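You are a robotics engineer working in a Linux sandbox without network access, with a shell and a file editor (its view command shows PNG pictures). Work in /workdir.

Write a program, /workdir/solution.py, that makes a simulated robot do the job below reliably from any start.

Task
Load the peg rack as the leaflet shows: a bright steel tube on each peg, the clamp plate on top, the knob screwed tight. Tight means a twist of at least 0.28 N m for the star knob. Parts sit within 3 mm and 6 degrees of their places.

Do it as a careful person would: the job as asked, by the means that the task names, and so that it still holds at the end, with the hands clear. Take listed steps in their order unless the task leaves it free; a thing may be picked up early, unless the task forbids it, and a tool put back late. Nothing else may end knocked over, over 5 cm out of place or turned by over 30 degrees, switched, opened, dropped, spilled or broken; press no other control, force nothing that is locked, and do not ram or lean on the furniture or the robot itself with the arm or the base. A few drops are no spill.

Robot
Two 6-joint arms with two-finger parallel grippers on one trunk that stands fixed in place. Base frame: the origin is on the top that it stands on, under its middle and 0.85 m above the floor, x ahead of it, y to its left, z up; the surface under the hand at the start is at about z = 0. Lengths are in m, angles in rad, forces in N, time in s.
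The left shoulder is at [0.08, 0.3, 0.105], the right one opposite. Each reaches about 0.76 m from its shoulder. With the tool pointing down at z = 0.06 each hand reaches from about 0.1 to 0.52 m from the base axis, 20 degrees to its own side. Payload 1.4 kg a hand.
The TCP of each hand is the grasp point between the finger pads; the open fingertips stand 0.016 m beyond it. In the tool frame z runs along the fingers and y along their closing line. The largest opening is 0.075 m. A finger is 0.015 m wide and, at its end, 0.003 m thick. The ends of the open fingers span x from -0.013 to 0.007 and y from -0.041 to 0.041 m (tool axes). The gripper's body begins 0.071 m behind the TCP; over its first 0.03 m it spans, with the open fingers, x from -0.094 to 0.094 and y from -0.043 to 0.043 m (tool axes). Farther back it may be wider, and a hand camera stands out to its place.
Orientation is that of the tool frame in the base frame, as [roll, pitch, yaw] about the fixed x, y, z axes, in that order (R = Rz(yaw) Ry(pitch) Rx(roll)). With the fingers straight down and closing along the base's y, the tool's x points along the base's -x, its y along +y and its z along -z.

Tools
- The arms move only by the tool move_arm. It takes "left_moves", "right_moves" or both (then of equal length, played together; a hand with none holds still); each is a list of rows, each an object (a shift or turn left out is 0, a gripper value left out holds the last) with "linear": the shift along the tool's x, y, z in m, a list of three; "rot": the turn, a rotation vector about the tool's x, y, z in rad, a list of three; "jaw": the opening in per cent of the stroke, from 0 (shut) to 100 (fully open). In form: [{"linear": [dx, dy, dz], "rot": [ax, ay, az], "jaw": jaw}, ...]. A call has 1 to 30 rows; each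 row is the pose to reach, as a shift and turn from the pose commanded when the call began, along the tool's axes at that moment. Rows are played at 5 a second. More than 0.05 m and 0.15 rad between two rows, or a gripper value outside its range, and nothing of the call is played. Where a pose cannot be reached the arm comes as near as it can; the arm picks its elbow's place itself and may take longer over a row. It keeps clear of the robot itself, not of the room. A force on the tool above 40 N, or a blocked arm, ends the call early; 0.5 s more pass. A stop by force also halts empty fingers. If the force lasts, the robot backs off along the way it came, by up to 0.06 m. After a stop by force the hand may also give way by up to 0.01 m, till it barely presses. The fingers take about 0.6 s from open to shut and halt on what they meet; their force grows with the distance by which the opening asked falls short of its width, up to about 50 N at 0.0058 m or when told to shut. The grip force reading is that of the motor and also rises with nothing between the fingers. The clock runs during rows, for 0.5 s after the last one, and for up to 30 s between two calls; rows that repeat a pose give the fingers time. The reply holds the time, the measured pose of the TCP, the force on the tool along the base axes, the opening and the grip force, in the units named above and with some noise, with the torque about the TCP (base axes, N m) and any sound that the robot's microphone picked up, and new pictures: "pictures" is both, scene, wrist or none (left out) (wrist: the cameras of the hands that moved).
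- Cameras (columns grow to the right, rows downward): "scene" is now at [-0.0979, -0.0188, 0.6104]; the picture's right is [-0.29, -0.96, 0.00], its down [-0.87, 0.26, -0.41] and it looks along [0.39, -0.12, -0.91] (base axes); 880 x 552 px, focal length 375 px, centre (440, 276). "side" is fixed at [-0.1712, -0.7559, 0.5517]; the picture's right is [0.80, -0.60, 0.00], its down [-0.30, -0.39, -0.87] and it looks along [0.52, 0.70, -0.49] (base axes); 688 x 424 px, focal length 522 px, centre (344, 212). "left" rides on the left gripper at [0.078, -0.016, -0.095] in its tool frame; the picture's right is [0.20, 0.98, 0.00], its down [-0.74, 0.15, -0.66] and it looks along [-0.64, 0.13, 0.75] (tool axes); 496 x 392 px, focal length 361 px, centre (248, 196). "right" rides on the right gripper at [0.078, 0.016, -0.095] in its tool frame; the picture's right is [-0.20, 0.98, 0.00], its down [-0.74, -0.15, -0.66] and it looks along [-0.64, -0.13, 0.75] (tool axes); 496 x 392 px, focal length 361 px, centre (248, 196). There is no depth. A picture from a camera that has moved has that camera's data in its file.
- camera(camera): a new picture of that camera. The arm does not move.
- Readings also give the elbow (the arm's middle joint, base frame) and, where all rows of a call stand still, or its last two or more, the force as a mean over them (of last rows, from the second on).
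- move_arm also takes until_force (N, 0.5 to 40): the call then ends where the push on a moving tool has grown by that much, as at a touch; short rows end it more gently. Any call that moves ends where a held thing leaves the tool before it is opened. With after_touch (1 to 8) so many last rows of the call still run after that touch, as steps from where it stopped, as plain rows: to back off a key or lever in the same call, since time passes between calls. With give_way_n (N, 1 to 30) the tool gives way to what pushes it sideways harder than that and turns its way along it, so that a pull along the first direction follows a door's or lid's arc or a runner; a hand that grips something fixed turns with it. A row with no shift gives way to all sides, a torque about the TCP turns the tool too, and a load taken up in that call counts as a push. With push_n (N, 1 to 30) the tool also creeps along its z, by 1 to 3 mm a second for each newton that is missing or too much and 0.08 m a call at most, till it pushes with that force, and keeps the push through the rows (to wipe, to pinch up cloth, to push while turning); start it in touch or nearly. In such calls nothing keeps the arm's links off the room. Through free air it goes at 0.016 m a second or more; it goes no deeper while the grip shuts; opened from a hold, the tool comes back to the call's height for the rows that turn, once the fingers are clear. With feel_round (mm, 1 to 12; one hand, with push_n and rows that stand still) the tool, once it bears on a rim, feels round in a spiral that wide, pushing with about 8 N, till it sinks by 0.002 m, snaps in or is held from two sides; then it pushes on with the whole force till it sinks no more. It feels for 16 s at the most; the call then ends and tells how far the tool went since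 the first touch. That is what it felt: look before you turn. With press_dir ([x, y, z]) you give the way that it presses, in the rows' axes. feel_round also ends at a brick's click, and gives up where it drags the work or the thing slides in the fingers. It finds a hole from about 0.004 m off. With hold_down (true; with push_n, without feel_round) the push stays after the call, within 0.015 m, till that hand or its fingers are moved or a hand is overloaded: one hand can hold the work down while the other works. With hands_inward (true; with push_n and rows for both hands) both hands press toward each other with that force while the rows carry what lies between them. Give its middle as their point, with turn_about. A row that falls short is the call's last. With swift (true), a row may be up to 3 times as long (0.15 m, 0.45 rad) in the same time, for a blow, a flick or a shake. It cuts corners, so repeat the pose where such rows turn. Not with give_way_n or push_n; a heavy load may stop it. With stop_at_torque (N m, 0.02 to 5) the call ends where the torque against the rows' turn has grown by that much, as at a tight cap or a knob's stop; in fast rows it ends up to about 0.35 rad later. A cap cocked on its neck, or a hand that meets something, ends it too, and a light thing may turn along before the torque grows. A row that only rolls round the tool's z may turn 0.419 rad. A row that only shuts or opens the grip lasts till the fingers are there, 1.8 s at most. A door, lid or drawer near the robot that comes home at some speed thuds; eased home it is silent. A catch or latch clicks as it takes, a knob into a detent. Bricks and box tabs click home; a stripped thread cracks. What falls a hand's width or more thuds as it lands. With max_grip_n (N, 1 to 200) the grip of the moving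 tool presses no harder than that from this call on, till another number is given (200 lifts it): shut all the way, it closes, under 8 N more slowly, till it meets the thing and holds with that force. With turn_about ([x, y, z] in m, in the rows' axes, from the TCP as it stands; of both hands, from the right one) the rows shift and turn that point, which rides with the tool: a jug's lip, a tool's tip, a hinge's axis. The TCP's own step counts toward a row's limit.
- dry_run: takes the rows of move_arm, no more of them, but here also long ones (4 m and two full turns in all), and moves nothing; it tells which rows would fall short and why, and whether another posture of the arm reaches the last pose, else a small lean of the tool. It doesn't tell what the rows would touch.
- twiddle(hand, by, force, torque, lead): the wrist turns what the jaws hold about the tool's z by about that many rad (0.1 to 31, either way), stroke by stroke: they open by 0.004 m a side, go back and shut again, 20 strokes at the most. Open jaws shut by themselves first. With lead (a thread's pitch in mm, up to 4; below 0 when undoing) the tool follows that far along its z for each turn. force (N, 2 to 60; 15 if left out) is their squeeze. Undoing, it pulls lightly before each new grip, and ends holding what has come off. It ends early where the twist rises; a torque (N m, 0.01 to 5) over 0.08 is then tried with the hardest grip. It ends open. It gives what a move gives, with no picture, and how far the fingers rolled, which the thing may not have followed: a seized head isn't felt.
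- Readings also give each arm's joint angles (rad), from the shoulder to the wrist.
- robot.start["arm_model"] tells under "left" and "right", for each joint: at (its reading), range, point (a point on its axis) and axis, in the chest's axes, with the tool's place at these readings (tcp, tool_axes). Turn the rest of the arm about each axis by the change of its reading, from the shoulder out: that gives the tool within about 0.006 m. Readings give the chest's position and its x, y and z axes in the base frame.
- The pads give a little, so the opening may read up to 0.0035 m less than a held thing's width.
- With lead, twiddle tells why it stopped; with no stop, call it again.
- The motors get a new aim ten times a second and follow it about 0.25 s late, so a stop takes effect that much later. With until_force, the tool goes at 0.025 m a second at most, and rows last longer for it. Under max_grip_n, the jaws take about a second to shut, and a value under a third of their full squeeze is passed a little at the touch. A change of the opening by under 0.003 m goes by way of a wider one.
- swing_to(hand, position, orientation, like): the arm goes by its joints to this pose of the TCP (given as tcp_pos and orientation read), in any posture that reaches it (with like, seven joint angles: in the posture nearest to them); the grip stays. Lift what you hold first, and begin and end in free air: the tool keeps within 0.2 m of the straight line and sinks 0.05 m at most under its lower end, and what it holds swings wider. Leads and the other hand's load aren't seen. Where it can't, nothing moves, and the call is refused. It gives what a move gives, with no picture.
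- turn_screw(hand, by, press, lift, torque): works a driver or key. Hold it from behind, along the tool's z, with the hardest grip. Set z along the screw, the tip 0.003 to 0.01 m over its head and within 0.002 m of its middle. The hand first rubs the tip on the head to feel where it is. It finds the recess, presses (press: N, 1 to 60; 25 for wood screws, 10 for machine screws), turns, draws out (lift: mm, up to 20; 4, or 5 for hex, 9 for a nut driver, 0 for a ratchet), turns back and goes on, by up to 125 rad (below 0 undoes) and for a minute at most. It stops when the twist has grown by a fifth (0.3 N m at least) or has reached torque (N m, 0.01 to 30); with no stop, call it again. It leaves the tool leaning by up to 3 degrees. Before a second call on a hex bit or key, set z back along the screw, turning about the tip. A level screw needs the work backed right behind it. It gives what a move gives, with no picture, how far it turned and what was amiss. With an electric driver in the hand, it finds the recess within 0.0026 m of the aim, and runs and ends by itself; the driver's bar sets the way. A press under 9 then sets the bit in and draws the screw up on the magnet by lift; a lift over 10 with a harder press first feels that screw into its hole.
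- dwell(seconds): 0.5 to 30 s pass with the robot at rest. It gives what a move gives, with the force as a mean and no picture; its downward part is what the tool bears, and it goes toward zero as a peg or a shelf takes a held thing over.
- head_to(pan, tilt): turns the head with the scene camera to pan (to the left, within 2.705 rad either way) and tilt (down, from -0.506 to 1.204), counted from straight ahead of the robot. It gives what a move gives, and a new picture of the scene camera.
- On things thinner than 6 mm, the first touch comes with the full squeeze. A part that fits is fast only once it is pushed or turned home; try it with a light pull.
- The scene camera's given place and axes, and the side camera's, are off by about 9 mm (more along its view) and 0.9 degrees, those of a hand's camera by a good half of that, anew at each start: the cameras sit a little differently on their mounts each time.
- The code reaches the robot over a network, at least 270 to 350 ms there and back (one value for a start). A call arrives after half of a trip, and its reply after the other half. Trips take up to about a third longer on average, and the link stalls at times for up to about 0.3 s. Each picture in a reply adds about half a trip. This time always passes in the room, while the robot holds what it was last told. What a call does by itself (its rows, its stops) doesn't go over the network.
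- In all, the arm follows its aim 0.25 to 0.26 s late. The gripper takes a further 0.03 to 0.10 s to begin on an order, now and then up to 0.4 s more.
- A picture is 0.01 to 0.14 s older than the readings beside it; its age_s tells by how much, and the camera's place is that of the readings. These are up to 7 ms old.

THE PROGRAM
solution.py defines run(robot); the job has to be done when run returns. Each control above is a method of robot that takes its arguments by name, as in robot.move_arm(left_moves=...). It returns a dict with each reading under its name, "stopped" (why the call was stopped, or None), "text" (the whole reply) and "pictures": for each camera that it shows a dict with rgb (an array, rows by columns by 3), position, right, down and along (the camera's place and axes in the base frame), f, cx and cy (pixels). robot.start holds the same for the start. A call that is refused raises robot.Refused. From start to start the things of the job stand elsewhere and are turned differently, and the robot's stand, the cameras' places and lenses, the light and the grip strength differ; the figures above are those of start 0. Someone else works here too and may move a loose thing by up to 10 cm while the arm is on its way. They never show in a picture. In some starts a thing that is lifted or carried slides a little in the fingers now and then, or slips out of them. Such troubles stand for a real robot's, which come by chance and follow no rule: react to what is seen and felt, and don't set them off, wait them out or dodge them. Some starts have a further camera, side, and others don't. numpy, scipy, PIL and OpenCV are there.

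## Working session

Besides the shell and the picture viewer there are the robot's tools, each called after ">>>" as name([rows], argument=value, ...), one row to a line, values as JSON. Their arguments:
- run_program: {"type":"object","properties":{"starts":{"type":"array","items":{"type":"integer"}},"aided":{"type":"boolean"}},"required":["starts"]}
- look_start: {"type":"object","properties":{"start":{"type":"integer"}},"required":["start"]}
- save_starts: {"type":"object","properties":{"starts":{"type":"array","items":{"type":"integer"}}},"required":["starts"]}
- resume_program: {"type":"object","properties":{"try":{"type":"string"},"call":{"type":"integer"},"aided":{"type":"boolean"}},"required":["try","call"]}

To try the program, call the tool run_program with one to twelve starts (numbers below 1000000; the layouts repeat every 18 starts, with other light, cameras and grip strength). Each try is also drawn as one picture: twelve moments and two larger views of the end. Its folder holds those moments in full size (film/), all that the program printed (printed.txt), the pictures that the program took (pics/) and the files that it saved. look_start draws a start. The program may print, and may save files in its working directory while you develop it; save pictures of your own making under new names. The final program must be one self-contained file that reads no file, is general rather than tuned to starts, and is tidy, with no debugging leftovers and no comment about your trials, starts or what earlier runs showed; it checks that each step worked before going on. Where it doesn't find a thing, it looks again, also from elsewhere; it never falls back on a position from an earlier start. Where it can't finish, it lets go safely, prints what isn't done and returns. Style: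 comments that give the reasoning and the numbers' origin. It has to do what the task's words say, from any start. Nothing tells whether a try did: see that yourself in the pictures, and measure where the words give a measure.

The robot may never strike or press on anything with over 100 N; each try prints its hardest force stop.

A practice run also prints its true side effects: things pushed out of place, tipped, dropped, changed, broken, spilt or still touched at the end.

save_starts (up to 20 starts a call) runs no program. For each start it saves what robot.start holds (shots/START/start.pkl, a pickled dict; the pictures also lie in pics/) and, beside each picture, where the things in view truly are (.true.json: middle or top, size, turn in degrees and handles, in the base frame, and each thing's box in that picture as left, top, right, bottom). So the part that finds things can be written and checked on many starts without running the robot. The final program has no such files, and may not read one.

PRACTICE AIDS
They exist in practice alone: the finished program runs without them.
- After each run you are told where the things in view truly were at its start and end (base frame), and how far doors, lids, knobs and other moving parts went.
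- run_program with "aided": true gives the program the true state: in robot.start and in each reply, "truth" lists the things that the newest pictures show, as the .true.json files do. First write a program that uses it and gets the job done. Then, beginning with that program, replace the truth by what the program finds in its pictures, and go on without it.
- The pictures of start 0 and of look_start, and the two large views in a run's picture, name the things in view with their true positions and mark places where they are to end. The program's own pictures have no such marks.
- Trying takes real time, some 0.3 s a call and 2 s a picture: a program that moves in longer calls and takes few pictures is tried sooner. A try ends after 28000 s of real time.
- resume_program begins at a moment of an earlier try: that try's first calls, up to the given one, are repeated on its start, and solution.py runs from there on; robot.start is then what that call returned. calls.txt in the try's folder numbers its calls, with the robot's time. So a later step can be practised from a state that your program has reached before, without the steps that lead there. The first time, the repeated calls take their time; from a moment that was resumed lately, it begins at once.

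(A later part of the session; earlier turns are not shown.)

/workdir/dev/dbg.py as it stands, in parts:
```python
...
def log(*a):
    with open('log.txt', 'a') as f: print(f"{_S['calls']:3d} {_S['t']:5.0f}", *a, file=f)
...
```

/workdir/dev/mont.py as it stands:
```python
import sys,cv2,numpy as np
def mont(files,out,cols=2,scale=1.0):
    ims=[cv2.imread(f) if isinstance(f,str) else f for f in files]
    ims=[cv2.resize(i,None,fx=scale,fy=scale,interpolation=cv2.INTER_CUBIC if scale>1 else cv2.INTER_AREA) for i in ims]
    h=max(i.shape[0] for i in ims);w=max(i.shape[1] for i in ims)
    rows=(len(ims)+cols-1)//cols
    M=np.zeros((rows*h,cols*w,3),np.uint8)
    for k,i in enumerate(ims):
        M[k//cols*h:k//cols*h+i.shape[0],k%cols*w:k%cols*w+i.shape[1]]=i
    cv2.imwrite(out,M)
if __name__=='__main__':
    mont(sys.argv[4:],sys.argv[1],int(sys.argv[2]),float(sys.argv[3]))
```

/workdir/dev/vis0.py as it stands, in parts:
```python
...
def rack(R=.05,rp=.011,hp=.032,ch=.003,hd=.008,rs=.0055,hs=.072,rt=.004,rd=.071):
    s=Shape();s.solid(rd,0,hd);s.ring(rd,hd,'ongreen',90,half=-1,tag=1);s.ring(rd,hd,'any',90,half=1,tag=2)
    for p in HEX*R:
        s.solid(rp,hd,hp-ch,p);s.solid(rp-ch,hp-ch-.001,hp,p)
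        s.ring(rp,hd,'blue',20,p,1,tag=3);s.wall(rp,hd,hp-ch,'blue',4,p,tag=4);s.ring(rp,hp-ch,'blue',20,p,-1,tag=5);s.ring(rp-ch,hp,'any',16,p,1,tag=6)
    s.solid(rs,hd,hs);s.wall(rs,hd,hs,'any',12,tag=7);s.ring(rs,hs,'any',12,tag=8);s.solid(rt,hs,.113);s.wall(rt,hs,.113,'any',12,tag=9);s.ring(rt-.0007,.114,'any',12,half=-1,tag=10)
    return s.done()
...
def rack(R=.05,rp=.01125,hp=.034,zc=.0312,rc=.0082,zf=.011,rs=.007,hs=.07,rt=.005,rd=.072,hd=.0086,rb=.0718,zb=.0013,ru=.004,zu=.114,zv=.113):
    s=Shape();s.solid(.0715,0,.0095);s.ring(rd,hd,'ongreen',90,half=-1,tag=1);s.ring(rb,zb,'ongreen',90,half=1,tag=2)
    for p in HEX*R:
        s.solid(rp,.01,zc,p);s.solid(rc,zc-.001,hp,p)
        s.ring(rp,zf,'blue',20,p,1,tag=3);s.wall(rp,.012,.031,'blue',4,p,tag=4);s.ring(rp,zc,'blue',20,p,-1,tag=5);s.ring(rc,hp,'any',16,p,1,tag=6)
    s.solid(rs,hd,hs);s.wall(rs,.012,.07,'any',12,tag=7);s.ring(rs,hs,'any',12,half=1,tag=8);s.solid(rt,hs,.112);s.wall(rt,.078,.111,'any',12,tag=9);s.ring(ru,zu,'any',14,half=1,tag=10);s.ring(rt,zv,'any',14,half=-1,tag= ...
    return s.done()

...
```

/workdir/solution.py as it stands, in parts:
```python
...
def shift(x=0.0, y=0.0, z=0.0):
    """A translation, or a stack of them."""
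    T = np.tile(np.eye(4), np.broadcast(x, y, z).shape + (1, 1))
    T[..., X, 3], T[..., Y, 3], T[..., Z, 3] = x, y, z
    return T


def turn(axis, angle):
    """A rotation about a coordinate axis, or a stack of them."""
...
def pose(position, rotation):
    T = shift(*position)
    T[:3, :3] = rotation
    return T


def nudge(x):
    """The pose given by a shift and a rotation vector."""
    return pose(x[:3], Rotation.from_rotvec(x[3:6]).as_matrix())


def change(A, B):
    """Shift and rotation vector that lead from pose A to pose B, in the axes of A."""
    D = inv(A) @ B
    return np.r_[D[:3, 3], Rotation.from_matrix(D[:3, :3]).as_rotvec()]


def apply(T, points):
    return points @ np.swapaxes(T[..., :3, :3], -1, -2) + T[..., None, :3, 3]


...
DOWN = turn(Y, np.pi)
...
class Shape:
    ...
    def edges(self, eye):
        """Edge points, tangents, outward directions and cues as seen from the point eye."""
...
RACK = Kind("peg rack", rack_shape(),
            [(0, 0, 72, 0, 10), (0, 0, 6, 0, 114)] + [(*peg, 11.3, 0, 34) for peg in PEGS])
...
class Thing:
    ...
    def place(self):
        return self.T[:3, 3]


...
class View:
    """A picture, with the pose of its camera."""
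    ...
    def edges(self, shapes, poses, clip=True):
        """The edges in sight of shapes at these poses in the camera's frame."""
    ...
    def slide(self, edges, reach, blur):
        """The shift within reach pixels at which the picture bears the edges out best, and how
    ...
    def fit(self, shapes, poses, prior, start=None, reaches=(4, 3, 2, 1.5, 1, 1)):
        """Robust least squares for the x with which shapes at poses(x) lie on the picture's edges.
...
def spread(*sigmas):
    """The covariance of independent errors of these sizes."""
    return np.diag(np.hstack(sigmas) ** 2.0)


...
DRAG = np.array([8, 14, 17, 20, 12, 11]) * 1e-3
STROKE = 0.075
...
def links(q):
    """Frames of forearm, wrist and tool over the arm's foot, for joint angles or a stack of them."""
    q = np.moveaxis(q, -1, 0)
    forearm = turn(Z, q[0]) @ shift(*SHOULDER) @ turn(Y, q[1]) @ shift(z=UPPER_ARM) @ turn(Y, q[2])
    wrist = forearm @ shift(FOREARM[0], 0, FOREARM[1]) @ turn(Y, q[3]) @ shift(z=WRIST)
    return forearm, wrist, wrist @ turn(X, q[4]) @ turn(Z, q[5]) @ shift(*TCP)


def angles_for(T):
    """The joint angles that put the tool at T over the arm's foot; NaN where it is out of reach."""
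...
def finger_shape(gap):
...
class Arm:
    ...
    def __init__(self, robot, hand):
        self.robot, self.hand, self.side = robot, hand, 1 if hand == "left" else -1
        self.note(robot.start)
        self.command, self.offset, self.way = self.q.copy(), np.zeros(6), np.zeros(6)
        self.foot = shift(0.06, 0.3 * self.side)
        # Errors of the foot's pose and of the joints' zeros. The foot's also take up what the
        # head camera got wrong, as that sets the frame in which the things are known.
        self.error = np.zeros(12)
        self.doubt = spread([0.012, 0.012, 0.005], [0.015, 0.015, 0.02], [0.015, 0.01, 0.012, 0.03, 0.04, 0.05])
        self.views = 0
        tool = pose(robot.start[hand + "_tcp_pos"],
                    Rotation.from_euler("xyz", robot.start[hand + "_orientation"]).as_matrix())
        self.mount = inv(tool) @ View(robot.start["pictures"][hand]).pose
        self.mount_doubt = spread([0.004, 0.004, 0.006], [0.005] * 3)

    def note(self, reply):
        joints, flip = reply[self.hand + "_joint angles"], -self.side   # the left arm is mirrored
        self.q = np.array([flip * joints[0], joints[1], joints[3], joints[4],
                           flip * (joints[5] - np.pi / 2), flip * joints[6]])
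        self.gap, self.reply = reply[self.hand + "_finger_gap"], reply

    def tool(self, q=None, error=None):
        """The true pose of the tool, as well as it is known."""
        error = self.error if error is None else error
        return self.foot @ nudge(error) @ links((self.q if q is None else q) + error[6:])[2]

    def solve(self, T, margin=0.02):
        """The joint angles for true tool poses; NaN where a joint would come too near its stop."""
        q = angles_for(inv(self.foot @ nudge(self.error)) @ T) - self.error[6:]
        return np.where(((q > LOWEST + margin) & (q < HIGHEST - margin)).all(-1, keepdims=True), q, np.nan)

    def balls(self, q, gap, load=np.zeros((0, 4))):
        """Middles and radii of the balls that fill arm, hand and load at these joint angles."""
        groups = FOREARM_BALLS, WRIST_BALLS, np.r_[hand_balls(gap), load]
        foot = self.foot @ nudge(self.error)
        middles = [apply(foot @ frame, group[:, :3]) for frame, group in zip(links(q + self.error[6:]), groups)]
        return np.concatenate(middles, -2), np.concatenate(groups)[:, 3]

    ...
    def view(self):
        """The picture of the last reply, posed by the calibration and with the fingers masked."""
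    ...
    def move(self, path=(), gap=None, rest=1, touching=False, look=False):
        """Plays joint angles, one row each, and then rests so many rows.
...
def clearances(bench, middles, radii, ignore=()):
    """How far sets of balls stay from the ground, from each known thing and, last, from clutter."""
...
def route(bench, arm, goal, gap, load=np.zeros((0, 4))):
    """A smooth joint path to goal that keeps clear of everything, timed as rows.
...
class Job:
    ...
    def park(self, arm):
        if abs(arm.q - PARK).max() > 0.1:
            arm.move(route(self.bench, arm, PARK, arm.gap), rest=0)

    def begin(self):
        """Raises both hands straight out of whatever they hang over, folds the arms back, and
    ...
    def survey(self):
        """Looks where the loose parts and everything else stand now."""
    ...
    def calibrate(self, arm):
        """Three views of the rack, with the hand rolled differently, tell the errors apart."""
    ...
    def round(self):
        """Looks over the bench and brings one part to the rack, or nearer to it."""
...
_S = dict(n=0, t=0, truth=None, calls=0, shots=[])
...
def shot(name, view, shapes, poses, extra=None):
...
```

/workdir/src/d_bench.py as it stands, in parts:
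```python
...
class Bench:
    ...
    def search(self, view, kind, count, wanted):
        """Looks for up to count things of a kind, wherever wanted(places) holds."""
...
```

View /workdir/v/m.png

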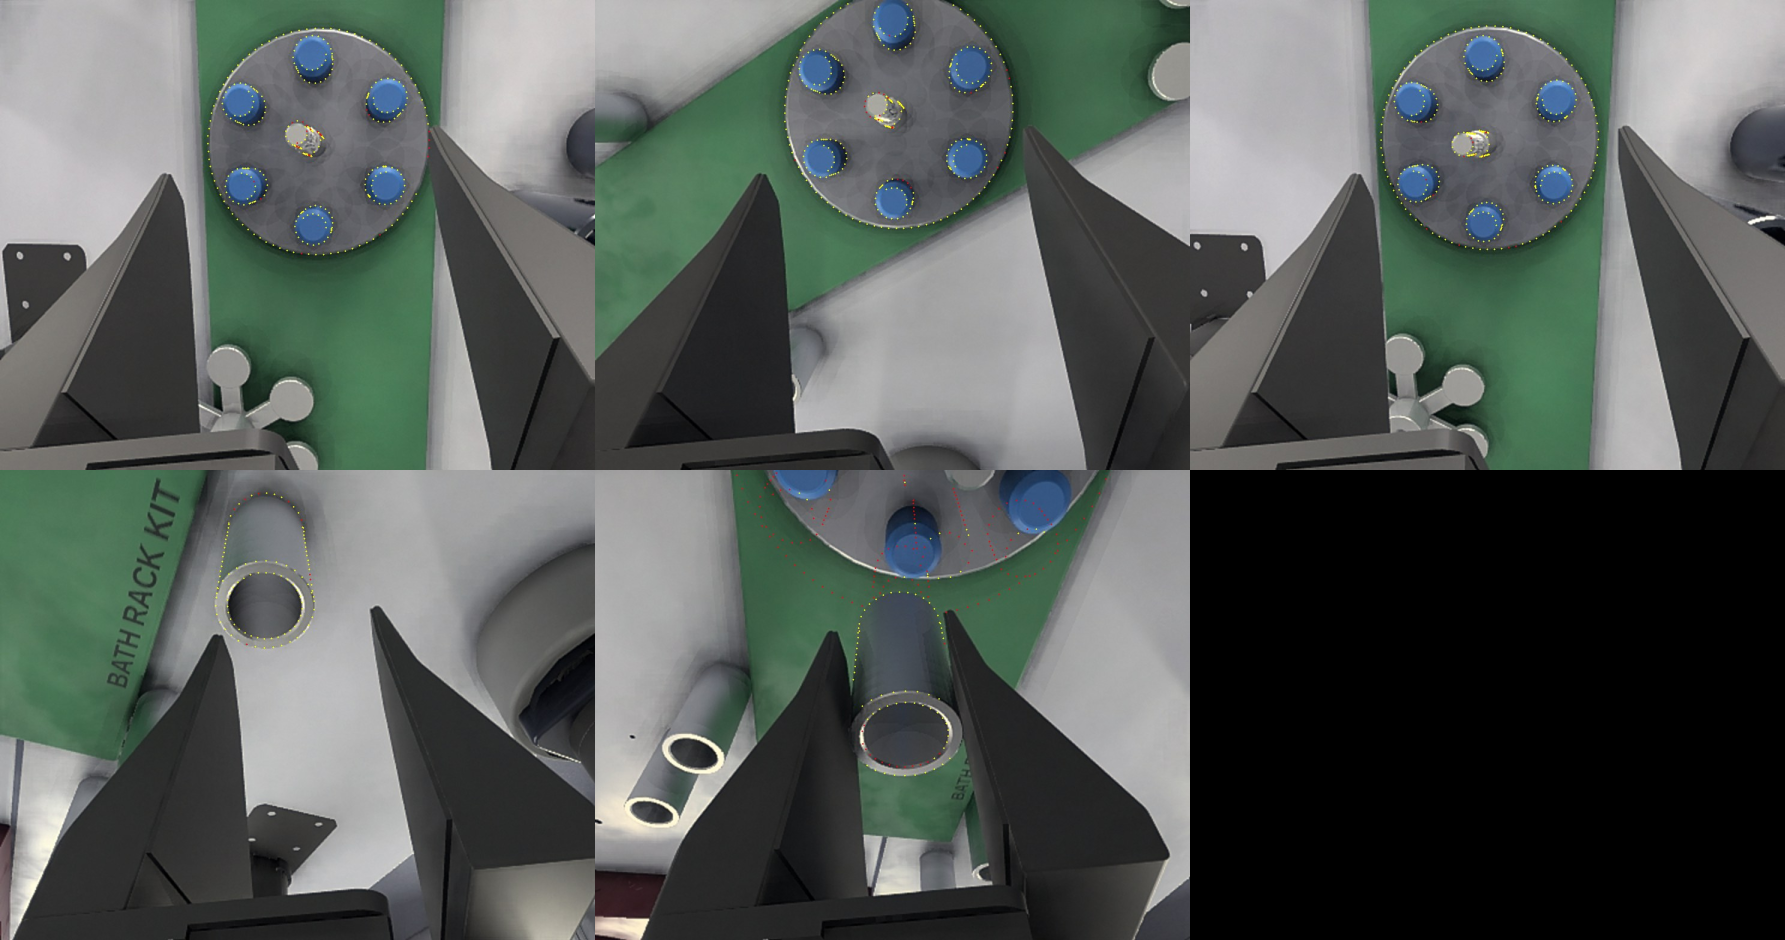

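```bash
cd /workdir && cat > dev/tr.py <<'E'
import sys,pickle,numpy as np
sys.path.insert(0,'/workdir')
import solution as S
from solution import *
d=sys.argv[1]; hand=sys.argv[2]; a,b=int(sys.argv[3]),int(sys.argv[4])
tr=pickle.load(open(d+'/trail.pkl','rb'))
side=1 if hand=='left' else -1
def qof(r):
    j=r[hand+'_joint angles'];f=-side
    return np.array([f*j[0],j[1],j[3],j[4],f*(j[5]-np.pi/2),f*j[6]])
foot=shift(.06,.3*side); C=None
for i,(name,kw,r) in enumerate(tr,1):
    if name=='swing_to' and kw['hand']==hand:
        C=pose(kw['position'],Rotation.from_euler('xyz',kw['orientation']).as_matrix())
    if name=='move_arm' and hand+'_moves' in kw and C is not None:
        row=kw[hand+'_moves'][-1]; C=C@nudge(np.r_[row['linear'],row['rot']])
    if a<=i<=b and C is not None:
        c=angles_for(inv(foot)@C); q=qof(r)
        print(i,name,len(kw.get(hand+'_moves',[])),'cmd',(c*1000).round(),'q',(q*1000).round(),'c-q',((c-q)*1000).round(),r[hand+'_ft_force'])
E
python3 dev/tr.py runs/008_start12 right 4 23
```

```text
4 swing_to 0 cmd [ 3142.    -5.  1129.  4459.     0. -3142.] q [  -3. -853.  946.  595.   -4.   -2.] c-q [ 3145.   848.   183.  3864.     4. -3140.] [-1.1, 2.1, 1.9]
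5 head_to 0 cmd [ 3142.    -5.  1129.  4459.     0. -3142.] q [  -3. -853.  949.  595.   -4.   -2.] c-q [ 3145.   848.   180.  3864.     4. -3140.] [-0.7, 0.5, -0.1]
6 head_to 0 cmd [ 3142.    -5.  1129.  4459.     0. -3142.] q [  -3. -853.  949.  595.   -4.   -2.] c-q [ 3145.   848.   180.  3864.     4. -3140.] [-0.3, 0.6, 0.8]
7 move_arm 30 cmd [ 146. -151. 1851. 1277. -532. 1442.] q [ 148. -166. 1847. 1248. -515. 1421.] c-q [ -2.  15.   4.  29. -17.  21.] [-0.5, 0.4, 1.6]
8 move_arm 6 cmd [ 120.  -48. 1801. 1456. -511. 1512.] q [ 122.  -63. 1822. 1447. -522. 1497.] c-q [ -2.  15. -21.   9.  11.  15.] [-4.0, 0.9, -3.6]
9 move_arm 30 cmd [ 763. -195. 1814. 1296.  166. -802.] q [ 750. -206. 1833. 1281.  143. -775.] c-q [ 13.  11. -19.  15.  23. -27.] [-1.7, -3.9, -4.1]
10 move_arm 16 cmd [ 1259.  -111.  1861.  1461.   577. -1581.] q [ 1250.  -124.  1850.  1450.   558. -1571.] c-q [  9.  13.  11.  11.  18. -10.] [1.8, 0.8, 1.6]
11 move_arm 30 cmd [ 487. -131. 1806. 1249. -182.  696.] q [ 496. -141. 1820. 1265. -161.  665.] c-q [ -9.  10. -14. -16. -21.  31.] [-5.0, -1.1, -4.2]
12 move_arm 15 cmd [ 165.   -8. 1716. 1478. -483. 1549.] q [ 173.  -24. 1735. 1463. -470. 1539.] c-q [ -8.  16. -19.  15. -13.  10.] [-4.3, 1.1, -2.9]
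13 move_arm 30 cmd [1099.  397. 1337. 1230.  -93. -460.] q [1094.  384. 1347. 1222. -107. -429.] c-q [  5.  13. -10.   8.  14. -31.] [-3.6, -7.3, -4.2]
14 move_arm 10 cmd [1368.  343. 1509. 1308.   11. -901.] q [1358.  365. 1499. 1297.   -2. -897.] c-q [ 10. -22.  10.  11.  13.  -4.] [2.9, 7.2, 1.4]
15 move_arm 5 cmd [1327.  378. 1541. 1229.   73. -763.] q [1333.  367. 1524. 1243.   63. -775.] c-q [ -6.  11.  17. -14.  10.  12.] [-0.1, -0.2, 2.6]
16 move_arm 2 cmd [1326.  383. 1547. 1284.   46. -792.] q [1333.  367. 1539. 1269.   61. -780.] c-q [ -7.  16.   8.  15. -15. -12.] [-0.9, 1.0, 1.9]
17 move_arm 2 cmd [1325.  388. 1505. 1233.   46. -794.] q [1332.  370. 1522. 1246.   54. -787.] c-q [ -7.  18. -17. -13.  -9.  -7.] [-2.8, -6.9, -2.1]
18 move_arm 2 cmd [1325.  390. 1548. 1284.   76. -766.] q [1333.  370. 1545. 1269.   64. -773.] c-q [-8. 20.  3. 15. 12.  7.] [-0.5, 1.0, 1.6]
19 move_arm 5 cmd [1324.  415. 1623. 1122.   48. -797.] q [1330.  401. 1602. 1140.   54. -791.] c-q [ -6.  14.  21. -18.  -6.  -6.] [-0.1, 0.1, 3.2]
20 move_arm 2 cmd [1342.  380. 1640. 1169.   78. -766.] q [1335.  400. 1628. 1161.   66. -778.] c-q [  7. -20.  12.   8.  12.  12.] [1.8, 6.3, 1.0]
21 move_arm 2 cmd [1342.  380. 1640. 1169.   78. -766.] q [1335.  400. 1628. 1161.   70. -773.] c-q [  7. -20.  12.   8.   8.   7.] [2.4, 5.7, 0.4]
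22 move_arm 4 cmd [1323.  347. 1477. 1303.   48. -791.] q [1328.  379. 1496. 1283.   52. -784.] c-q [ -5. -32. -19.  20.  -4.  -7.] [-1.0, -0.7, -4.1]
23 move_arm 13 cmd [  934.   236.  1545.  1339.    75. -1028.] q [  925.   262.  1538.  1344.    61. -1021.] c-q [  9. -26.   7.  -5.  14.  -7.] [4.8, 4.9, 1.5]
```

```bash
cd /workdir && cat > dev/build.sh <<'E'
#!/bin/bash
# build.sh [True|False|final] [experiment.py]
cd /workdir
if [ "$1" = final ]; then cat src/[a-z]_*.py | grep -v '  #D$' > solution.py
else (cat src/[a-z]_*.py $2 dev/dbg.py; echo "USE_TRUTH = ${1:-False}") > solution.py; fi
python3 -m py_compile solution.py && wc -l solution.py
E
cat > dev/ex4.py <<'E'

def raw(arm, cmds, look=False):
    start = links(arm.command)[2]
    rows = [{"linear": s[:3].tolist(), "rot": s[3:].tolist()} for s in (change(start, T) for T in links(np.array(cmds))[2])]
    arm.note(arm.robot.move_arm(**{arm.hand + "_moves": rows}, pictures="wrist" if look else "none")); arm.command = np.array(cmds[-1])

def run(robot):
    job = Job(robot); job.begin(); job.survey(); b = job.bench
    rnd = np.random.default_rng(1); data = []
    arm = job.arms[0] if b.rack.place[1] > 0 else job.arms[1]
    job.calibrate(arm)
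    n = 0
    while n < 26:
        tilt = rnd.uniform(0, .8) * (rnd.random() < .7)
        R = turn(Z, rnd.uniform(0, 6.3)) @ turn(Y, tilt) @ turn(Z, rnd.uniform(0, 6.3)) @ DOWN
        aim = apply(arm.mount, np.array([[rnd.uniform(-.2, .2), rnd.uniform(-.35, -.15), 1]]) * rnd.uniform(.19, .3))[0]
        T = shift(*b.rack.place + [0, 0, .03]) @ R @ shift(*-aim)
        q = arm.solve(T, .05)
        if np.isnan(q).any() or clearances(b, *arm.balls(q, STROKE)).min() < .03: continue
        try: arm.move(route(b, arm, q, STROKE), STROKE, rest=2, look=True)
        except Setback as s: log('SETBACK', s); continue
        n += 1; v = arm.view()
        data.append(dict(q=arm.q, c=arm.command, pic=arm.reply['pictures'][arm.hand], pose=v.pose, free=v.free, gap=arm.gap))
    pickle.dump(dict(data=data, mount=arm.mount, rack=b.rack.T, board=b.board, side=arm.side, error=arm.error), open('cal.pkl', 'wb'))
    # settling
    done = 0
    while done < 3:
        T = shift(*b.rack.place[:2] + rnd.uniform(-.1, .1, 2), .12) @ turn(Z, rnd.uniform(0, 6.3)) @ DOWN
        q = arm.solve(T, .1); up = arm.solve(shift(z=.01) @ T); dn = arm.solve(shift(z=-.006) @ T)
        if np.isnan(np.r_[q, up]).any() or clearances(b, *arm.balls(q, STROKE)).min() < .03: continue
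        done += 1
        arm.move(route(b, arm, q, STROKE), STROKE, rest=2)
        way = np.where(abs(q - up) > 1e-3, np.sign(q - up), 1)
        def lat(goal): return (arm.tool()[:3, 3] - arm.tool(goal)[:3, 3]) * 1000
        for name, rows, back in (('ilc3', 3, .012), ('ilc7', 7, .012), ('ilc5big', 5, .03), ('dither', 0, 0), ('dither2', 0, 0)):
            lead = DRAG * way * .8 * (rows > 0)
            for it in range(6):
                c = q + lead
                if rows:
                    s = c - way * (2 * DRAG + back)
                    raw(arm, [s, s] + list(np.linspace(s, c, rows + 1)[1:]) + [c])
                else:
                    amps = np.linspace(1.6, .6, 8) if name == 'dither' else np.repeat(np.linspace(1.5, .6, 8), 2)
                    sg = (-1.) ** (np.arange(len(amps)) // (len(amps) // 8))
                    raw(arm, [c + a * s * DRAG * way for a, s in zip(amps, sg)] + [c])
                log(name, it, 'c-q', ((c - arm.q) * 1000).round(), 'dq', ((arm.q - q) * 1000).round(), 'mm', lat(q).round(1))
                if it < 5: lead = lead + (q - arm.q) * (1 if it == 0 else .6)
            e = c + dn - q + (0 if rows else .8 * DRAG * way * (abs(dn - q) > 1e-3))
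            raw(arm, list(np.linspace(c, e, 4)[1:]) + [e])
            log(name, 'down', 'dq', ((arm.q - dn) * 1000).round(), 'mm', lat(dn).round(1))
        arm.way = way
    job.park(arm)
E
dev/build.sh True dev/ex4.py
```

```text
1471 solution.py
```

>>> run_program(starts=[12,8,6], aided=true)

```text
start 12: the program ran to its end; ended at 511 s after 151 calls; force stops 0; side effects: none; picture: runs/009_start12/film.png
truly, at the start (base frame, m): bright tube middle [0.373, 0.038, 0.03], turned 58.0 degrees; bright tube middle [0.165, 0.02, 0.03], turned 149.0 degrees; bright tube middle [0.198, 0.227, 0.03], turned 161.0 degrees; bright tube middle [0.335, 0.224, 0.03], turned -168.0 degrees; bright tube middle [0.178, 0.136, 0.03], turned 38.0 degrees; bright tube middle [0.407, 0.097, 0.03], turned -102.0 degrees; clamp plate middle [0.216, -0.333, 0.031], turned 33.0 degrees; star knob middle [0.239, -0.501, 0.016], turned -69.0 degrees; black cylinder middle [0.461, -0.236, 0.059], turned 58.0 degrees; loose back film margin middle [0.423, 0.401, 0.169], turned to -0.0 degrees (shut -100.0, open 100.0); black cylinder middle [0.41, -0.183, 0.059], turned 21.0 degrees; black cylinder middle [0.512, -0.181, 0.059], turned 95.0 degrees; wooden dowel middle [0.323, 0.44, 0.049], turned -55.0 degrees; emergency stop button middle [0.287, 0.436, 0.145], slid to 0.0 (shut 0.0, open 0.005); black cylinder middle [0.46, -0.13, 0.059], turned -16.0 degrees; teach pendant middle [0.379, 0.522, 0.101], turned -90.0 degrees
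truly, at the end (base frame, m): bright tube middle [0.373, 0.038, 0.03], turned 58.0 degrees; bright tube middle [0.165, 0.02, 0.03], turned 149.0 degrees; bright tube middle [0.198, 0.227, 0.03], turned 161.0 degrees; bright tube middle [0.335, 0.224, 0.03], turned -168.0 degrees; bright tube middle [0.178, 0.136, 0.03], turned 38.0 degrees; bright tube middle [0.407, 0.097, 0.03], turned -102.0 degrees; clamp plate middle [0.216, -0.333, 0.031], turned 33.0 degrees; star knob middle [0.239, -0.501, 0.016], turned -69.0 degrees
truly, parts that move: loose back film margin turns from -100 (shut) to 100 (open) degrees: -0 at the start, -0 to -0 on the way, -0 at the end; emergency stop button slides from 0 (shut) to 5 (open) mm: 0 at the start, 0 to 0 on the way, 0 at the end
setbacks: []

start 8: the program ran to its end; ended at 500 s after 149 calls; force stops 0; side effects: none; picture: runs/009_start8/film.png
truly, at the start (base frame, m): bright tube middle [0.378, 0.109, 0.03], turned 87.0 degrees; bright tube middle [0.143, 0.162, 0.03], turned 2.0 degrees; bright tube middle [0.198, 0.213, 0.042], turned -50.0 degrees; bright tube middle [0.399, 0.198, 0.03], turned 125.0 degrees; bright tube middle [0.275, 0.096, 0.042], turned -178.0 degrees; bright tube middle [0.167, -0.048, 0.03], turned 130.0 degrees; clamp plate middle [0.345, -0.204, 0.028], turned -1.0 degrees; star knob middle [0.296, -0.382, 0.016], turned -161.0 degrees; black cylinder middle [0.461, -0.136, 0.059], turned 58.0 degrees; black cylinder middle [0.41, -0.083, 0.059], turned 21.0 degrees; black cylinder middle [0.512, -0.081, 0.059], turned 95.0 degrees; wooden dowel middle [0.323, 0.54, 0.049], turned -55.0 degrees; emergency stop button middle [0.287, 0.536, 0.145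], slid to 0.0 (shut 0.0, open 0.005); black cylinder middle [0.563, 0.078, 0.059], turned -90.0 degrees; black cylinder middle [0.46, -0.03, 0.059], turned -16.0 degrees; black cylinder middle [0.509, 0.024, 0.059], turned -53.0 degrees
truly, at the end (base frame, m): bright tube middle [0.378, 0.109, 0.03], turned 87.0 degrees; bright tube middle [0.143, 0.162, 0.03], turned 2.0 degrees; bright tube middle [0.198, 0.213, 0.042], turned -50.0 degrees; bright tube middle [0.399, 0.198, 0.03], turned 125.0 degrees; bright tube middle [0.275, 0.096, 0.042], turned -178.0 degrees; bright tube middle [0.167, -0.048, 0.03], turned 130.0 degrees; clamp plate middle [0.345, -0.204, 0.028], turned -1.0 degrees; star knob middle [0.296, -0.382, 0.016], turned -161.0 degrees
truly, parts that move: emergency stop button slides from 0 (shut) to 5 (open) mm: 0 at the start, 0 to 0 on the way, 0 at the end
setbacks: []

start 6: the program ran to its end; ended at 525 s after 153 calls; force stops 0; side effects: none; picture: runs/009_start6/film.png
truly, at the start (base frame, m): bright tube middle [0.201, 0.509, 0.03], turned -89.0 degrees; bright tube middle [0.151, 0.458, 0.03], turned -58.0 degrees; bright tube middle [0.383, 0.242, 0.03], turned -112.0 degrees; bright tube middle [0.324, 0.358, 0.042], turned 62.0 degrees; bright tube middle [0.287, 0.538, 0.03], turned 158.0 degrees; bright tube middle [0.309, 0.445, 0.042], turned -134.0 degrees; clamp plate middle [0.164, -0.002, 0.026], turned 130.0 degrees; star knob middle [0.209, -0.183, 0.016], turned -3.0 degrees; black cylinder middle [0.509, 0.224, 0.059], turned -53.0 degrees; black cylinder middle [0.46, 0.17, 0.059], turned -16.0 degrees; black cylinder middle [0.563, 0.278, 0.059], turned -90.0 degrees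; black cylinder middle [0.41, 0.117, 0.059], turned 21.0 degrees; peg rack middle [0.275, 0.17, 0.069], turned -90.0 degrees; green kit board middle [0.275, 0.17, 0.006], turned -90.0 degrees; black cylinder middle [0.512, 0.119, 0.059], turned 95.0 degrees; black cylinder middle [0.461, 0.064, 0.059], turned 58.0 degrees
truly, at the end (base frame, m): bright tube middle [0.201, 0.509, 0.03], turned -89.0 degrees; bright tube middle [0.151, 0.458, 0.03], turned -58.0 degrees; bright tube middle [0.383, 0.242, 0.03], turned -112.0 degrees; bright tube middle [0.324, 0.358, 0.042], turned 62.0 degrees; bright tube middle [0.287, 0.538, 0.03], turned 158.0 degrees; bright tube middle [0.309, 0.445, 0.042], turned -134.0 degrees; clamp plate middle [0.164, -0.002, 0.026], turned 130.0 degrees; star knob middle [0.209, -0.183, 0.016], turned -3.0 degrees
setbacks: []
```

```bash
cd /workdir && grep -E 'ilc|dither' runs/009_start12/log.txt | head -35 | cut -c10-; python3 - <<'E'
import re,numpy as np,glob,collections
R=collections.defaultdict(list)
for f in glob.glob('/workdir/runs/009_*/log.txt'):
    for l in open(f):
        m=re.search(r'(ilc\w+|dither\d?) (\d|down).*mm \[(.*)\]',l)
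        if m:
            v=np.array(m[3].split(),float); R[m[1],m[2] if m[2] in('0','1','down') else '2+'].append(v)
for k in sorted(R):
    v=np.array(R[k]); l=np.hypot(v[:,0],v[:,1]); print(k,len(v),'lat rms %.2f max %.2f  z rms %.2f'%(np.sqrt((l**2).mean()),l.max(),np.sqrt((v[:,2]**2).mean())))
E
```

```text
 ilc3 0 c-q [  7. -19.  20. -18.  10.  14.] dq [-1.  8. -6.  2.  0. -5.] mm [ 1.1  0.4 -1.1]
 ilc3 1 c-q [  6. -27.  16. -16.   7.   7.] dq [ 2.  8.  4. -1.  2.  7.] mm [-0.6  0.1 -3.4]
 ilc3 2 c-q [  6. -25.  15. -16.  11.  12.] dq [-0.  2.  3. -1. -3. -3.] mm [-0.5 -0.1 -1.1]
 ilc3 3 c-q [  7. -21.  13. -15.   8.   6.] dq [-0. -3.  3. -1.  2.  5.] mm [-0.  -0.3  0.4]
 ilc3 4 c-q [  7. -19.  22. -19.  14.  10.] dq [-0. -3. -8.  4. -5. -2.] mm [0.1 1.2 3.1]
 ilc3 5 c-q [  8. -17.  13. -14.  14.  11.] dq [-1. -3.  6. -3. -2. -2.] mm [-0.3 -0.5 -0.2]
 ilc3 down dq [ 6. -5.  6. -5.  7.  2.] mm [-0.9  0.4 -0.2]
 ilc7 0 c-q [  7. -15.   6.  -9.  12.   5.] dq [-1.  4.  8. -7. -2.  4.] mm [ 0.   0.1 -3.1]
 ilc7 1 c-q [  6. -19.  12. -10.  11.  12.] dq [ 2.  4. -6.  2.  0. -7.] mm [0.2 0.9 0.2]
 ilc7 2 c-q [  9. -21.  14. -13.  11.   7.] dq [-3.  4. -4.  4.  0.  2.] mm [ 0.9 -0.5 -0.2]
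 ilc7 3 c-q [  8. -21.  11. -14.  11.   7.] dq [-0.  2.  1.  2.  0.  0.] mm [-0.3 -0.4 -0.7]
 ilc7 4 c-q [  8. -22.   9. -12.   9.  10.] dq [-0.  2.  3. -1.  2. -3.] mm [ 0.1 -0.6 -1.3]
 ilc7 5 c-q [  6. -23.  11. -12.  13.   5.] dq [ 2.  2. -1. -0. -3.  4.] mm [-0.7  1.2 -0.2]
 ilc7 down dq [ 2.  2. -5.  2. -2.  5.] mm [-0.3  1.4  0.4]
 ilc5big 0 c-q [  7. -25.  17. -16.  12.  14.] dq [-1. 14. -3. -0. -2. -5.] mm [ 0.7  0.4 -3.7]
 ilc5big 1 c-q [  8. -22.  13. -14.   9.   9.] dq [-0. -3.  4. -1.  2.  5.] mm [-0.2 -0.5  0.2]
 ilc5big 2 c-q [  9. -24.  12. -14.   8.  10.] dq [-1.  1.  3. -1.  2.  0.] mm [ 0.3 -0.7 -0.9]
 ilc5big 3 c-q [  6. -22.  10. -11.  11.   8.] dq [ 2. -1.  3. -3. -2.  2.] mm [-0.7  0.8 -0.2]
 ilc5big 4 c-q [  8. -19.   8.  -9.  12.   7.] dq [-1. -3.  3. -3. -2.  2.] mm [0.1 0.2 0.4]
 ilc5big 5 c-q [  6. -19.  11. -10.   9.   6.] dq [ 2. -1. -1. -0.  2.  2.] mm [-0.1  0.5  0.6]
 ilc5big down dq [ 2. -5.  2. -2.  4.  4.] mm [-0.   0.1  0.9]
 dither 0 c-q [ 1.  3. -8.  5. -2. -4.] dq [-1. -3.  8. -5.  2.  4.] mm [ 0.2 -0.7 -0.9]
 dither 1 c-q [ -1.   5. -11.   2.  -4.  -4.] dq [ 2. -1.  3.  4.  2.  0.] mm [-1.3 -1.  -0.1]
 dither 2 c-q [  0.   5. -12.   1.  -3.  -4.] dq [-0. -1.  3.  2.  0.  0.] mm [-0.7 -0.8 -0.1]
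 dither 3 c-q [ -2.   6. -12.   2.  -3.  -2.] dq [ 2. -1.  1. -0.  0. -2.] mm [-0.6  0.2  0.2]
 dither 4 c-q [ -0.   7. -12.   1.  -3.  -1.] dq [-1. -1.  1.  2.  0. -2.] mm [-0.1 -0.8  0.3]
 dither 5 c-q [  1.   8. -13.   2.  -3.  -0.] dq [-1. -1.  1. -0.  0. -2.] mm [ 0.2 -0.4  0.2]
 dither down dq [-1. -1. -7. -4.  0. -2.] mm [2.1 1.6 1.6]
 dither2 0 c-q [ 1.  1. -3.  1. -0.  3.] dq [-1. -1.  3. -1.  0. -3.] mm [ 0.1 -0.6 -0.2]
 dither2 1 c-q [ 1.  3. -2. -4.  2.  1.] dq [-0. -1. -1.  6. -2.  2.] mm [-1.  -0.5  0.9]
 dither2 2 c-q [ 1.  3. -1. -2.  1. -1.] dq [-0. -1. -1. -0.  0.  2.] mm [0.2 0.3 0.7]
 dither2 3 c-q [ 1.  4. -5. -1.  1. -2.] dq [-0. -1.  4. -1.  0.  2.] mm [-0.4 -0.4 -0.4]
 dither2 4 c-q [ 1.  5. -4.  2.  1.  1.] dq [-0. -1.  1. -3.  0. -2.] mm [0.4 0.3 0.1]
 dither2 5 c-q [-1.  4. -3. -1.  1. -2.] dq [ 2.  1. -1.  2.  0.  2.] mm [-0.6  0.4  0.1]
 dither2 down dq [ 4.  1. -5. -2.  0.  2.] mm [0.1 2.2 0.6]
('dither', '0') 9 lat rms 2.01 max 2.73  z rms 2.92
('dither', '1') 9 lat rms 0.91 max 1.64  z rms 0.96
('dither', '2+') 36 lat rms 0.80 max 1.58  z rms 0.70
('dither', 'down') 9 lat rms 2.55 max 3.30  z rms 2.26
('dither2', '0') 9 lat rms 1.22 max 1.75  z rms 0.91
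('dither2', '1') 9 lat rms 0.74 max 1.50  z rms 0.74
('dither2', '2+') 36 lat rms 0.69 max 1.53  z rms 0.52
('dither2', 'down') 9 lat rms 1.98 max 2.70  z rms 0.84
('ilc3', '0') 9 lat rms 0.82 max 1.17  z rms 1.78
('ilc3', '1') 9 lat rms 0.93 max 1.72  z rms 1.91
('ilc3', '2+') 36 lat rms 0.62 max 1.22  z rms 0.81
('ilc3', 'down') 9 lat rms 0.57 max 0.98  z rms 0.68
('ilc5big', '0') 9 lat rms 0.83 max 1.22  z rms 2.95
('ilc5big', '1') 9 lat rms 0.91 max 1.62  z rms 0.31
('ilc5big', '2+') 36 lat rms 0.77 max 1.56  z rms 0.47
('ilc5big', 'down') 9 lat rms 0.74 max 1.30  z rms 0.70
('ilc7', '0') 9 lat rms 0.92 max 1.88  z rms 1.95
('ilc7', '1') 9 lat rms 0.87 max 1.28  z rms 0.56
('ilc7', '2+') 36 lat rms 0.74 max 1.55  z rms 0.84
('ilc7', 'down') 9 lat rms 0.83 max 1.43  z rms 1.07
```

```bash
cd /workdir && export OMP_NUM_THREADS=1 OPENBLAS_NUM_THREADS=1 && cat > dev/err4.py <<'E'
import sys,pickle,glob
sys.path.insert(0,'/workdir')
from solution import *
out=[]
for f in sorted(glob.glob('runs/009_*/cal.pkl')):
    D=pickle.load(open(f,'rb')); rows=[]
    for d in D['data']:
        v=View(d['pic']); v.pose=d['pose']; v.free=d['free']
        P=lambda x:[inv(v.pose@nudge(x))@D['rack']]
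        slid,sc=v.slide(v.edges([RACK.shape],P(np.zeros(6)),clip=False),75,3)
        st=np.zeros(6); st[3:5]=slid[1]/v.focal,-slid[0]/v.focal
        x,C,n,sh=v.fit([RACK.shape],P,spread([.015]*3,[.06]*3),st,(8,6,4,3,2,1.5,1,1))
        cam=v.pose@nudge(x)
        e=change(v.pose@inv(D['mount']),cam@inv(D['mount']))
        print(f[5:16],slid,round(sc,2),n.astype(int),sh.round(2),'tool err',(e*1000).round(),'sd',(np.sqrt(np.diag(C))*1000).round(1))
        if sh[0]>.7 and n[0]>150: rows.append(dict(q=d['q'],c=d['c'],cam=cam,C=C))
    out.append(dict(rows=rows,mount=D['mount'],side=D['side']))
pickle.dump(out,open('dev/err4.pkl','wb'))
E
python3 dev/err4.py | awk 'NR%3==0'
```

```text
009_start12 [ -3 -21] 0.48 [257] [0.96] tool err [-15.  -3.   4.   2. -15.   2.] sd [0.7 0.9 0.5 3.5 2.9 1.8]
009_start12 [-9 -9] 0.58 [296] [0.92] tool err [-12.   4.   8.  -6.  -6.   5.] sd [0.8 0.6 0.4 2.7 3.3 1.8]
009_start12 [ -3 -21] 0.62 [293] [0.86] tool err [-15.  -0.   2.  -3. -16.   9.] sd [0.7 1.  0.5 3.8 2.7 1.9]
009_start12 [ -9 -12] 0.53 [264] [0.94] tool err [-9.  3.  0. -1. -8.  9.] sd [0.5 0.5 0.4 2.2 2.4 1.9]
009_start12 [ -3 -18] 0.6 [280] [0.96] tool err [-15.  -1.   4.   2. -14.   8.] sd [0.8 1.1 0.6 3.7 2.9 2. ]
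009_start12 [  0 -21] 0.32 [215] [0.86] tool err [-17.  -6.   6.   5. -19.  11.] sd [0.5 0.6 0.3 3.2 2.4 1.6]
009_start12 [  0 -24] 0.67 [313] [0.94] tool err [-15.  -3.  -2.   4. -16.   8.] sd [0.6 0.8 0.4 3.2 2.3 1.7]
009_start12 [-24 -24] 0.34 [192] [0.85] tool err [-22.  10.   6. -15. -16.  -1.] sd [0.9 0.7 0.5 2.9 3.6 2.5]
009_start6/ [0 3] 0.71 [289] [0.94] tool err [-0. -1. -0.  2.  5. -4.] sd [0.5 0.8 0.4 3.2 2.2 1.6]
009_start6/ [0 0] 0.84 [351] [0.96] tool err [-0.  0. -0. -0. -1. -4.] sd [0.6 0.7 0.4 2.5 2.2 2. ]
009_start6/ [0 3] 0.67 [278] [0.93] tool err [ 0.  1. -1.  3.  8. -6.] sd [0.8 1.  0.5 3.5 2.9 2. ]
009_start6/ [-3  3] 0.77 [314] [0.95] tool err [ 1.  0. -0. -2. -1. -5.] sd [0.6 0.8 0.4 3.  2.3 1.7]
009_start6/ [0 3] 0.56 [206] [0.94] tool err [-0. -1.  0. -7. 12.  2.] sd [0.6 0.7 0.3 3.5 3.  2.6]
009_start6/ [ 3 -6] 0.73 [306] [0.96] tool err [ -1.  -0.  -0.  -0. -10.   1.] sd [0.3 0.5 0.3 2.3 1.3 1.7]
009_start6/ [0 0] 0.63 [274] [0.94] tool err [-0. -0. -1. -6. -5.  3.] sd [1.  1.7 0.7 5.3 3.2 2.4]
009_start6/ [-3  0] 0.59 [268] [0.96] tool err [ -1.  -0.   1. -11.   1.   4.] sd [0.8 0.4 0.4 1.7 3.4 1.9]
009_start6/ [0 0] 0.78 [321] [0.95] tool err [ 0. -1. -0. -5.  4.  2.] sd [0.7 1.  0.4 3.9 2.7 1.8]
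009_start8/ [ 0 -3] 0.8 [355] [0.98] tool err [-0. -0. -0.  3.  2. -0.] sd [0.9 0.7 0.5 2.5 3.1 2.2]
009_start8/ [0 0] 0.76 [306] [0.94] tool err [-1.  0. -0. -2. -3. -4.] sd [0.4 0.6 0.3 2.8 1.9 1.6]
009_start8/ [-3 -3] 0.71 [296] [0.92] tool err [-1.  0.  1.  0. -4. -2.] sd [0.6 0.8 0.4 3.3 2.7 1.8]
009_start8/ [0 6] 0.78 [320] [0.94] tool err [ 2.  0. -0. -0.  3. -9.] sd [0.4 0.8 0.3 3.3 1.9 1.6]
009_start8/ [-3  0] 0.84 [323] [0.95] tool err [ -1.   2.   1.   0.  -1. -10.] sd [0.4 0.6 0.3 2.5 1.9 1.7]
009_start8/ [3 0] 0.72 [278] [0.89] tool err [ 1. -1.  0.  4. -2. -0.] sd [0.9 1.  0.5 3.7 3.5 1.8]
009_start8/ [0 0] 0.8 [310] [0.97] tool err [-0. -1.  0.  1. -2. -0.] sd [0.4 0.6 0.4 2.7 2.  1.7]
009_start8/ [0 3] 0.63 [236] [0.9] tool err [2. 1. 0. 0. 2. 2.] sd [0.9 1.1 0.6 4.  3.4 2.2]
009_start8/ [3 0] 0.71 [274] [0.98] tool err [ 0. -1. -0.  1.  0. -1.] sd [0.3 0.5 0.3 2.5 1.8 1.7]
```

```bash
cd /workdir && export OMP_NUM_THREADS=1 OPENBLAS_NUM_THREADS=1 && cat > dev/err5.py <<'E'
import sys,pickle
sys.path.insert(0,'/workdir')
from solution import *
from scipy.optimize import least_squares
for D in pickle.load(open('dev/err4.pkl','rb')):
    rows=D['rows']; foot=shift(.06,.3*D['side'])
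    def res(p,w=True):
        r=[]
        for d in rows:
            cam=foot@nudge(p)@links(d['q']+p[6:12])[2]@D['mount']@nudge(p[12:18])
            e=change(cam,d['cam'])
            r.append(np.linalg.cholesky(inv(d['C']+spread([.0003]*3,[.002]*3))).T@e if w else change(cam@inv(D['mount']),d['cam']@inv(D['mount'])))
        return np.r_[np.ravel(r),p/sig] if w else np.array(r)
    for ms in (1e-4,1):
        sig=np.r_[.012,.012,.005,.015,.015,.02,.015,.01,.012,.03,.04,.05,np.array([.01,.01,.01,.02,.02,.02])*ms]
        s=least_squares(res,np.zeros(18),x_scale=sig)
        print(len(rows),'cost',round(s.cost,1),(s.x*1000).round(1),'rms',(res(s.x,False).std(0)*1000).round(1))
    print(np.c_[[d['q'] for d in rows][:12],res(s.x,False)[:12]*1000].round(2)) if D['side']<0 and len(sys.argv)>1 else 0
E
python3 dev/err5.py; head -12 runs/009_start12/log.txt | grep sight
```

```text
26 cost 6865.0 [-13.3   8.2 -12.7  14.    4.1 -40.9 -23.   18.  -60.6  29.5 -55.4 -39.8   0.    0.    0.   -0.    0.    0. ] rms [ 1.8  3.4  0.5 10.3  8.8  2.7]
26 cost 58.6 [ -4.9  -3.9  -3.3  -6.1  -5.  -13.6  -7.7  -9.3   1.3  -7.4 -58.4   6.4   1.1   8.3   7.4 -10.3   0.    1.2] rms [0.5 0.4 0.3 2.1 1.6 3.6]
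26 cost 101.0 [-11.1   9.   -2.6  10.3  -4.3   6.1   3.4  -5.2  -3.3 -13.   37.  -64.9   0.   -0.   -0.    0.    0.    0. ] rms [0.6 0.4 0.4 2.5 3.3 4. ]
26 cost 91.2 [-11.    9.   -2.5  11.5  -3.2   6.    3.4  -7.8  -1.6 -14.4  37.4 -57.   -1.    0.4  -0.3   2.8   5.8  -6.4] rms [0.6 0.4 0.4 2.5 3.4 4. ]
26 cost 111.1 [-10.9  -9.1  -0.2  -6.9 -12.   -4.8  -2.7   1.2   9.5  -8.7  17.3 -41.3  -0.   -0.   -0.    0.   -0.   -0. ] rms [0.8 0.6 0.5 2.  2.3 3.1]
26 cost 85.9 [-10.2  -8.8  -2.2  -7.1 -13.1  -4.7  -2.6   1.2   7.5  -6.1  15.1 -35.1  -0.8   0.6  -1.3  -1.3   1.9  -5.2] rms [0.8 0.5 0.5 2.  2.1 3.1]
  8    44 sight right x [-2.9 14.9  2.5 43.  10.3 22.9  0.   0.   0.   0.   0.   0. ] n [346] [0.95]
 10    56 sight right x [ -3.2   9.7  10.1 -24.9  15.1   8.3   0.    0.    0.    0.    0.    0. ] n [320] [0.92]
 12    68 sight right x [-0.8  1.5 -0.6  0.4 -2.5 -2.3  0.   0.   0.   0.   0.   0. ] n [348] [0.95]
```

```bash
cd /workdir && export OMP_NUM_THREADS=1 OPENBLAS_NUM_THREADS=1 && cat > dev/t3.py <<'E'
import sys,pickle,glob,os
sys.path.insert(0,'/workdir')
from solution import *
import solution as S
os.chdir('/workdir/v')
corr={12:[1.1,8.3,7.4,-10.3,0,1.2],6:[-1,.4,-.3,2.8,5.8,-6.4],8:[-.8,.6,-1.3,-1.3,1.9,-5.2]}
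S._S['pic']=None
for st in (12,6,8):
    D=pickle.load(open(f'../runs/009_start{st}/cal.pkl','rb')); hand='left' if D['side']>0 else 'right'
    s0=pickle.load(open(f'../shots/{st}/start.pkl','rb'))
    tool=pose(s0[hand+"_tcp_pos"],Rotation.from_euler("xyz",s0[hand+"_orientation"]).as_matrix())
    nom=inv(tool)@View(s0['pictures'][hand]).pose
    good=D['mount']@nudge(np.array(corr[st])/1000)
    print(st,'est',(change(nom,D['mount'])*1000).round(1),'good',(change(nom,good)*1000).round(1))
    d=D['data'][0]
    for nm,m in (('est',D['mount']),('good',good)):
        S._S['calls']=st; shot('m'+nm,View(d['pic']),[finger_shape(d['gap'])],[inv(m)])
    for d in D['data'][:4]:
        v=View(d['pic'])
        for m in (nom,good):
            x,C,n,sh=v.fit([finger_shape(d['gap'])],lambda x:[inv(m@nudge(x))],spread([.004,.004,.006],[.005]*3),None,(10,6,4,3,2,1.5,1,1))
            print('  ',(change(nom,m@nudge(x))*1000).round(1),n,sh.round(2),(np.sqrt(np.diag(C))*1000).round(1))
E
python3 dev/t3.py; rm -f v/m.png; python3 dev/mont.py v/m.png 2 0.9 v/d012_mest.jpg v/d012_mgood.jpg
```

```text
12 est [-0. -0. -0. -0.  0.  0.] good [  1.1   8.3   7.4 -10.3   0.    1.2]
   [ 0.9  0.5  4.3  0.5  0.1 -1.8] [38.] [0.29] [0.7 0.7 0.5 4.8 4.8 3.9]
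   [  1.    8.9   7.2 -10.7  -0.7  -3.4] [63.] [0.48] [0.6 0.4 0.3 3.9 4.4 2.1]
   [-0.5 -1.4  9.7  0.9 -0.4 -2.3] [51.] [0.4] [0.7 0.7 0.3 4.8 4.9 3.6]
   [ 1.   9.1  7.  -9.3 -0.4 -2.8] [119.] [0.92] [0.6 0.3 0.3 2.9 4.5 2.1]
   [-0.   2.3  8.7 -0.1 -0.1 -0.8] [44.] [0.34] [0.7 0.9 0.3 4.8 4.9 3.7]
   [  1.    9.    7.  -10.1  -0.1  -2.3] [112.] [0.86] [0.6 0.3 0.3 2.9 4.4 2. ]
   [-0.6 -1.6  9.8  1.  -0.2 -0.6] [42.] [0.33] [0.7 0.7 0.4 4.8 4.8 4.2]
   [  1.    8.9   7.3 -10.6  -0.6  -3.4] [86.] [0.66] [0.6 0.5 0.3 3.6 4.6 2.5]
6 est [-1.1 -3.9 -0.1  8.3  1.4  5. ] good [-2.1 -3.5 -0.4 11.1  7.3 -1.3]
   [-1.2 -4.1 -0.1  5.5  1.7  3.7] [123.] [0.9] [0.6 0.4 0.3 3.3 3.9 2.5]
   [-2.2 -3.5 -0.  11.4  8.   1.6] [124.] [0.91] [0.6 0.3 0.3 3.  3.8 2.5]
   [-1.2 -4.1 -0.2  5.3  1.6  3.3] [131.] [0.96] [0.6 0.3 0.3 3.2 4.  2.5]
   [-2.1 -3.6 -0.1 10.6  7.8  1.7] [130.] [0.96] [0.6 0.3 0.3 3.  3.9 2.5]
   [-1.1 -4.5 -0.   2.7  0.8  1.8] [97.] [0.71] [0.6 0.4 0.4 3.9 4.3 2.8]
   [-2.1 -3.6  0.1 10.8  8.   2.1] [96.] [0.71] [0.6 0.3 0.4 3.3 4.2 2.6]
   [-1.2 -4.1 -0.   5.5  1.7  4.8] [134.] [0.99] [0.6 0.3 0.3 3.1 3.8 2.3]
   [-2.  -3.7  0.1 10.1  7.4  3.1] [135.] [0.99] [0.6 0.3 0.3 2.9 3.7 2.3]
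8 est [-3.6 -5.1 -2.4  5.1 -1.7 -2.1] good [-4.3 -4.5 -3.7  3.8  0.2 -7.3]
   [-3.4 -5.4 -2.3  1.7 -2.8 -2. ] [90.] [0.68] [0.6 0.4 0.4 4.  4.  2.9]
   [-4.  -5.2 -2.3  4.   0.1 -5.9] [89.] [0.67] [0.6 0.4 0.3 4.1 4.  2.7]
   [-3.5 -5.4 -2.3  3.  -2.3 -2.1] [99.] [0.74] [0.6 0.4 0.3 3.3 3.9 2.3]
   [-3.9 -5.2 -2.4  4.7  0.3 -4.5] [100.] [0.75] [0.6 0.4 0.3 3.3 4.  2.3]
   [-3.5 -5.4 -2.3  3.3 -2.5 -2.9] [102.] [0.77] [0.6 0.3 0.4 3.3 4.1 2.3]
   [-3.9 -5.2 -2.3  5.   0.4 -5.1] [100.] [0.75] [0.6 0.3 0.4 3.2 4.1 2.3]
   [-1.9 -0.7 -8.2  0.3 -1.3 -1.1] [47.] [0.35] [0.7 0.6 0.5 4.7 4.6 4. ]
   [-4.  -5.4 -2.6  3.1  0.5 -6.6] [97.] [0.73] [0.6 0.4 0.4 3.6 4.2 2.7]
```

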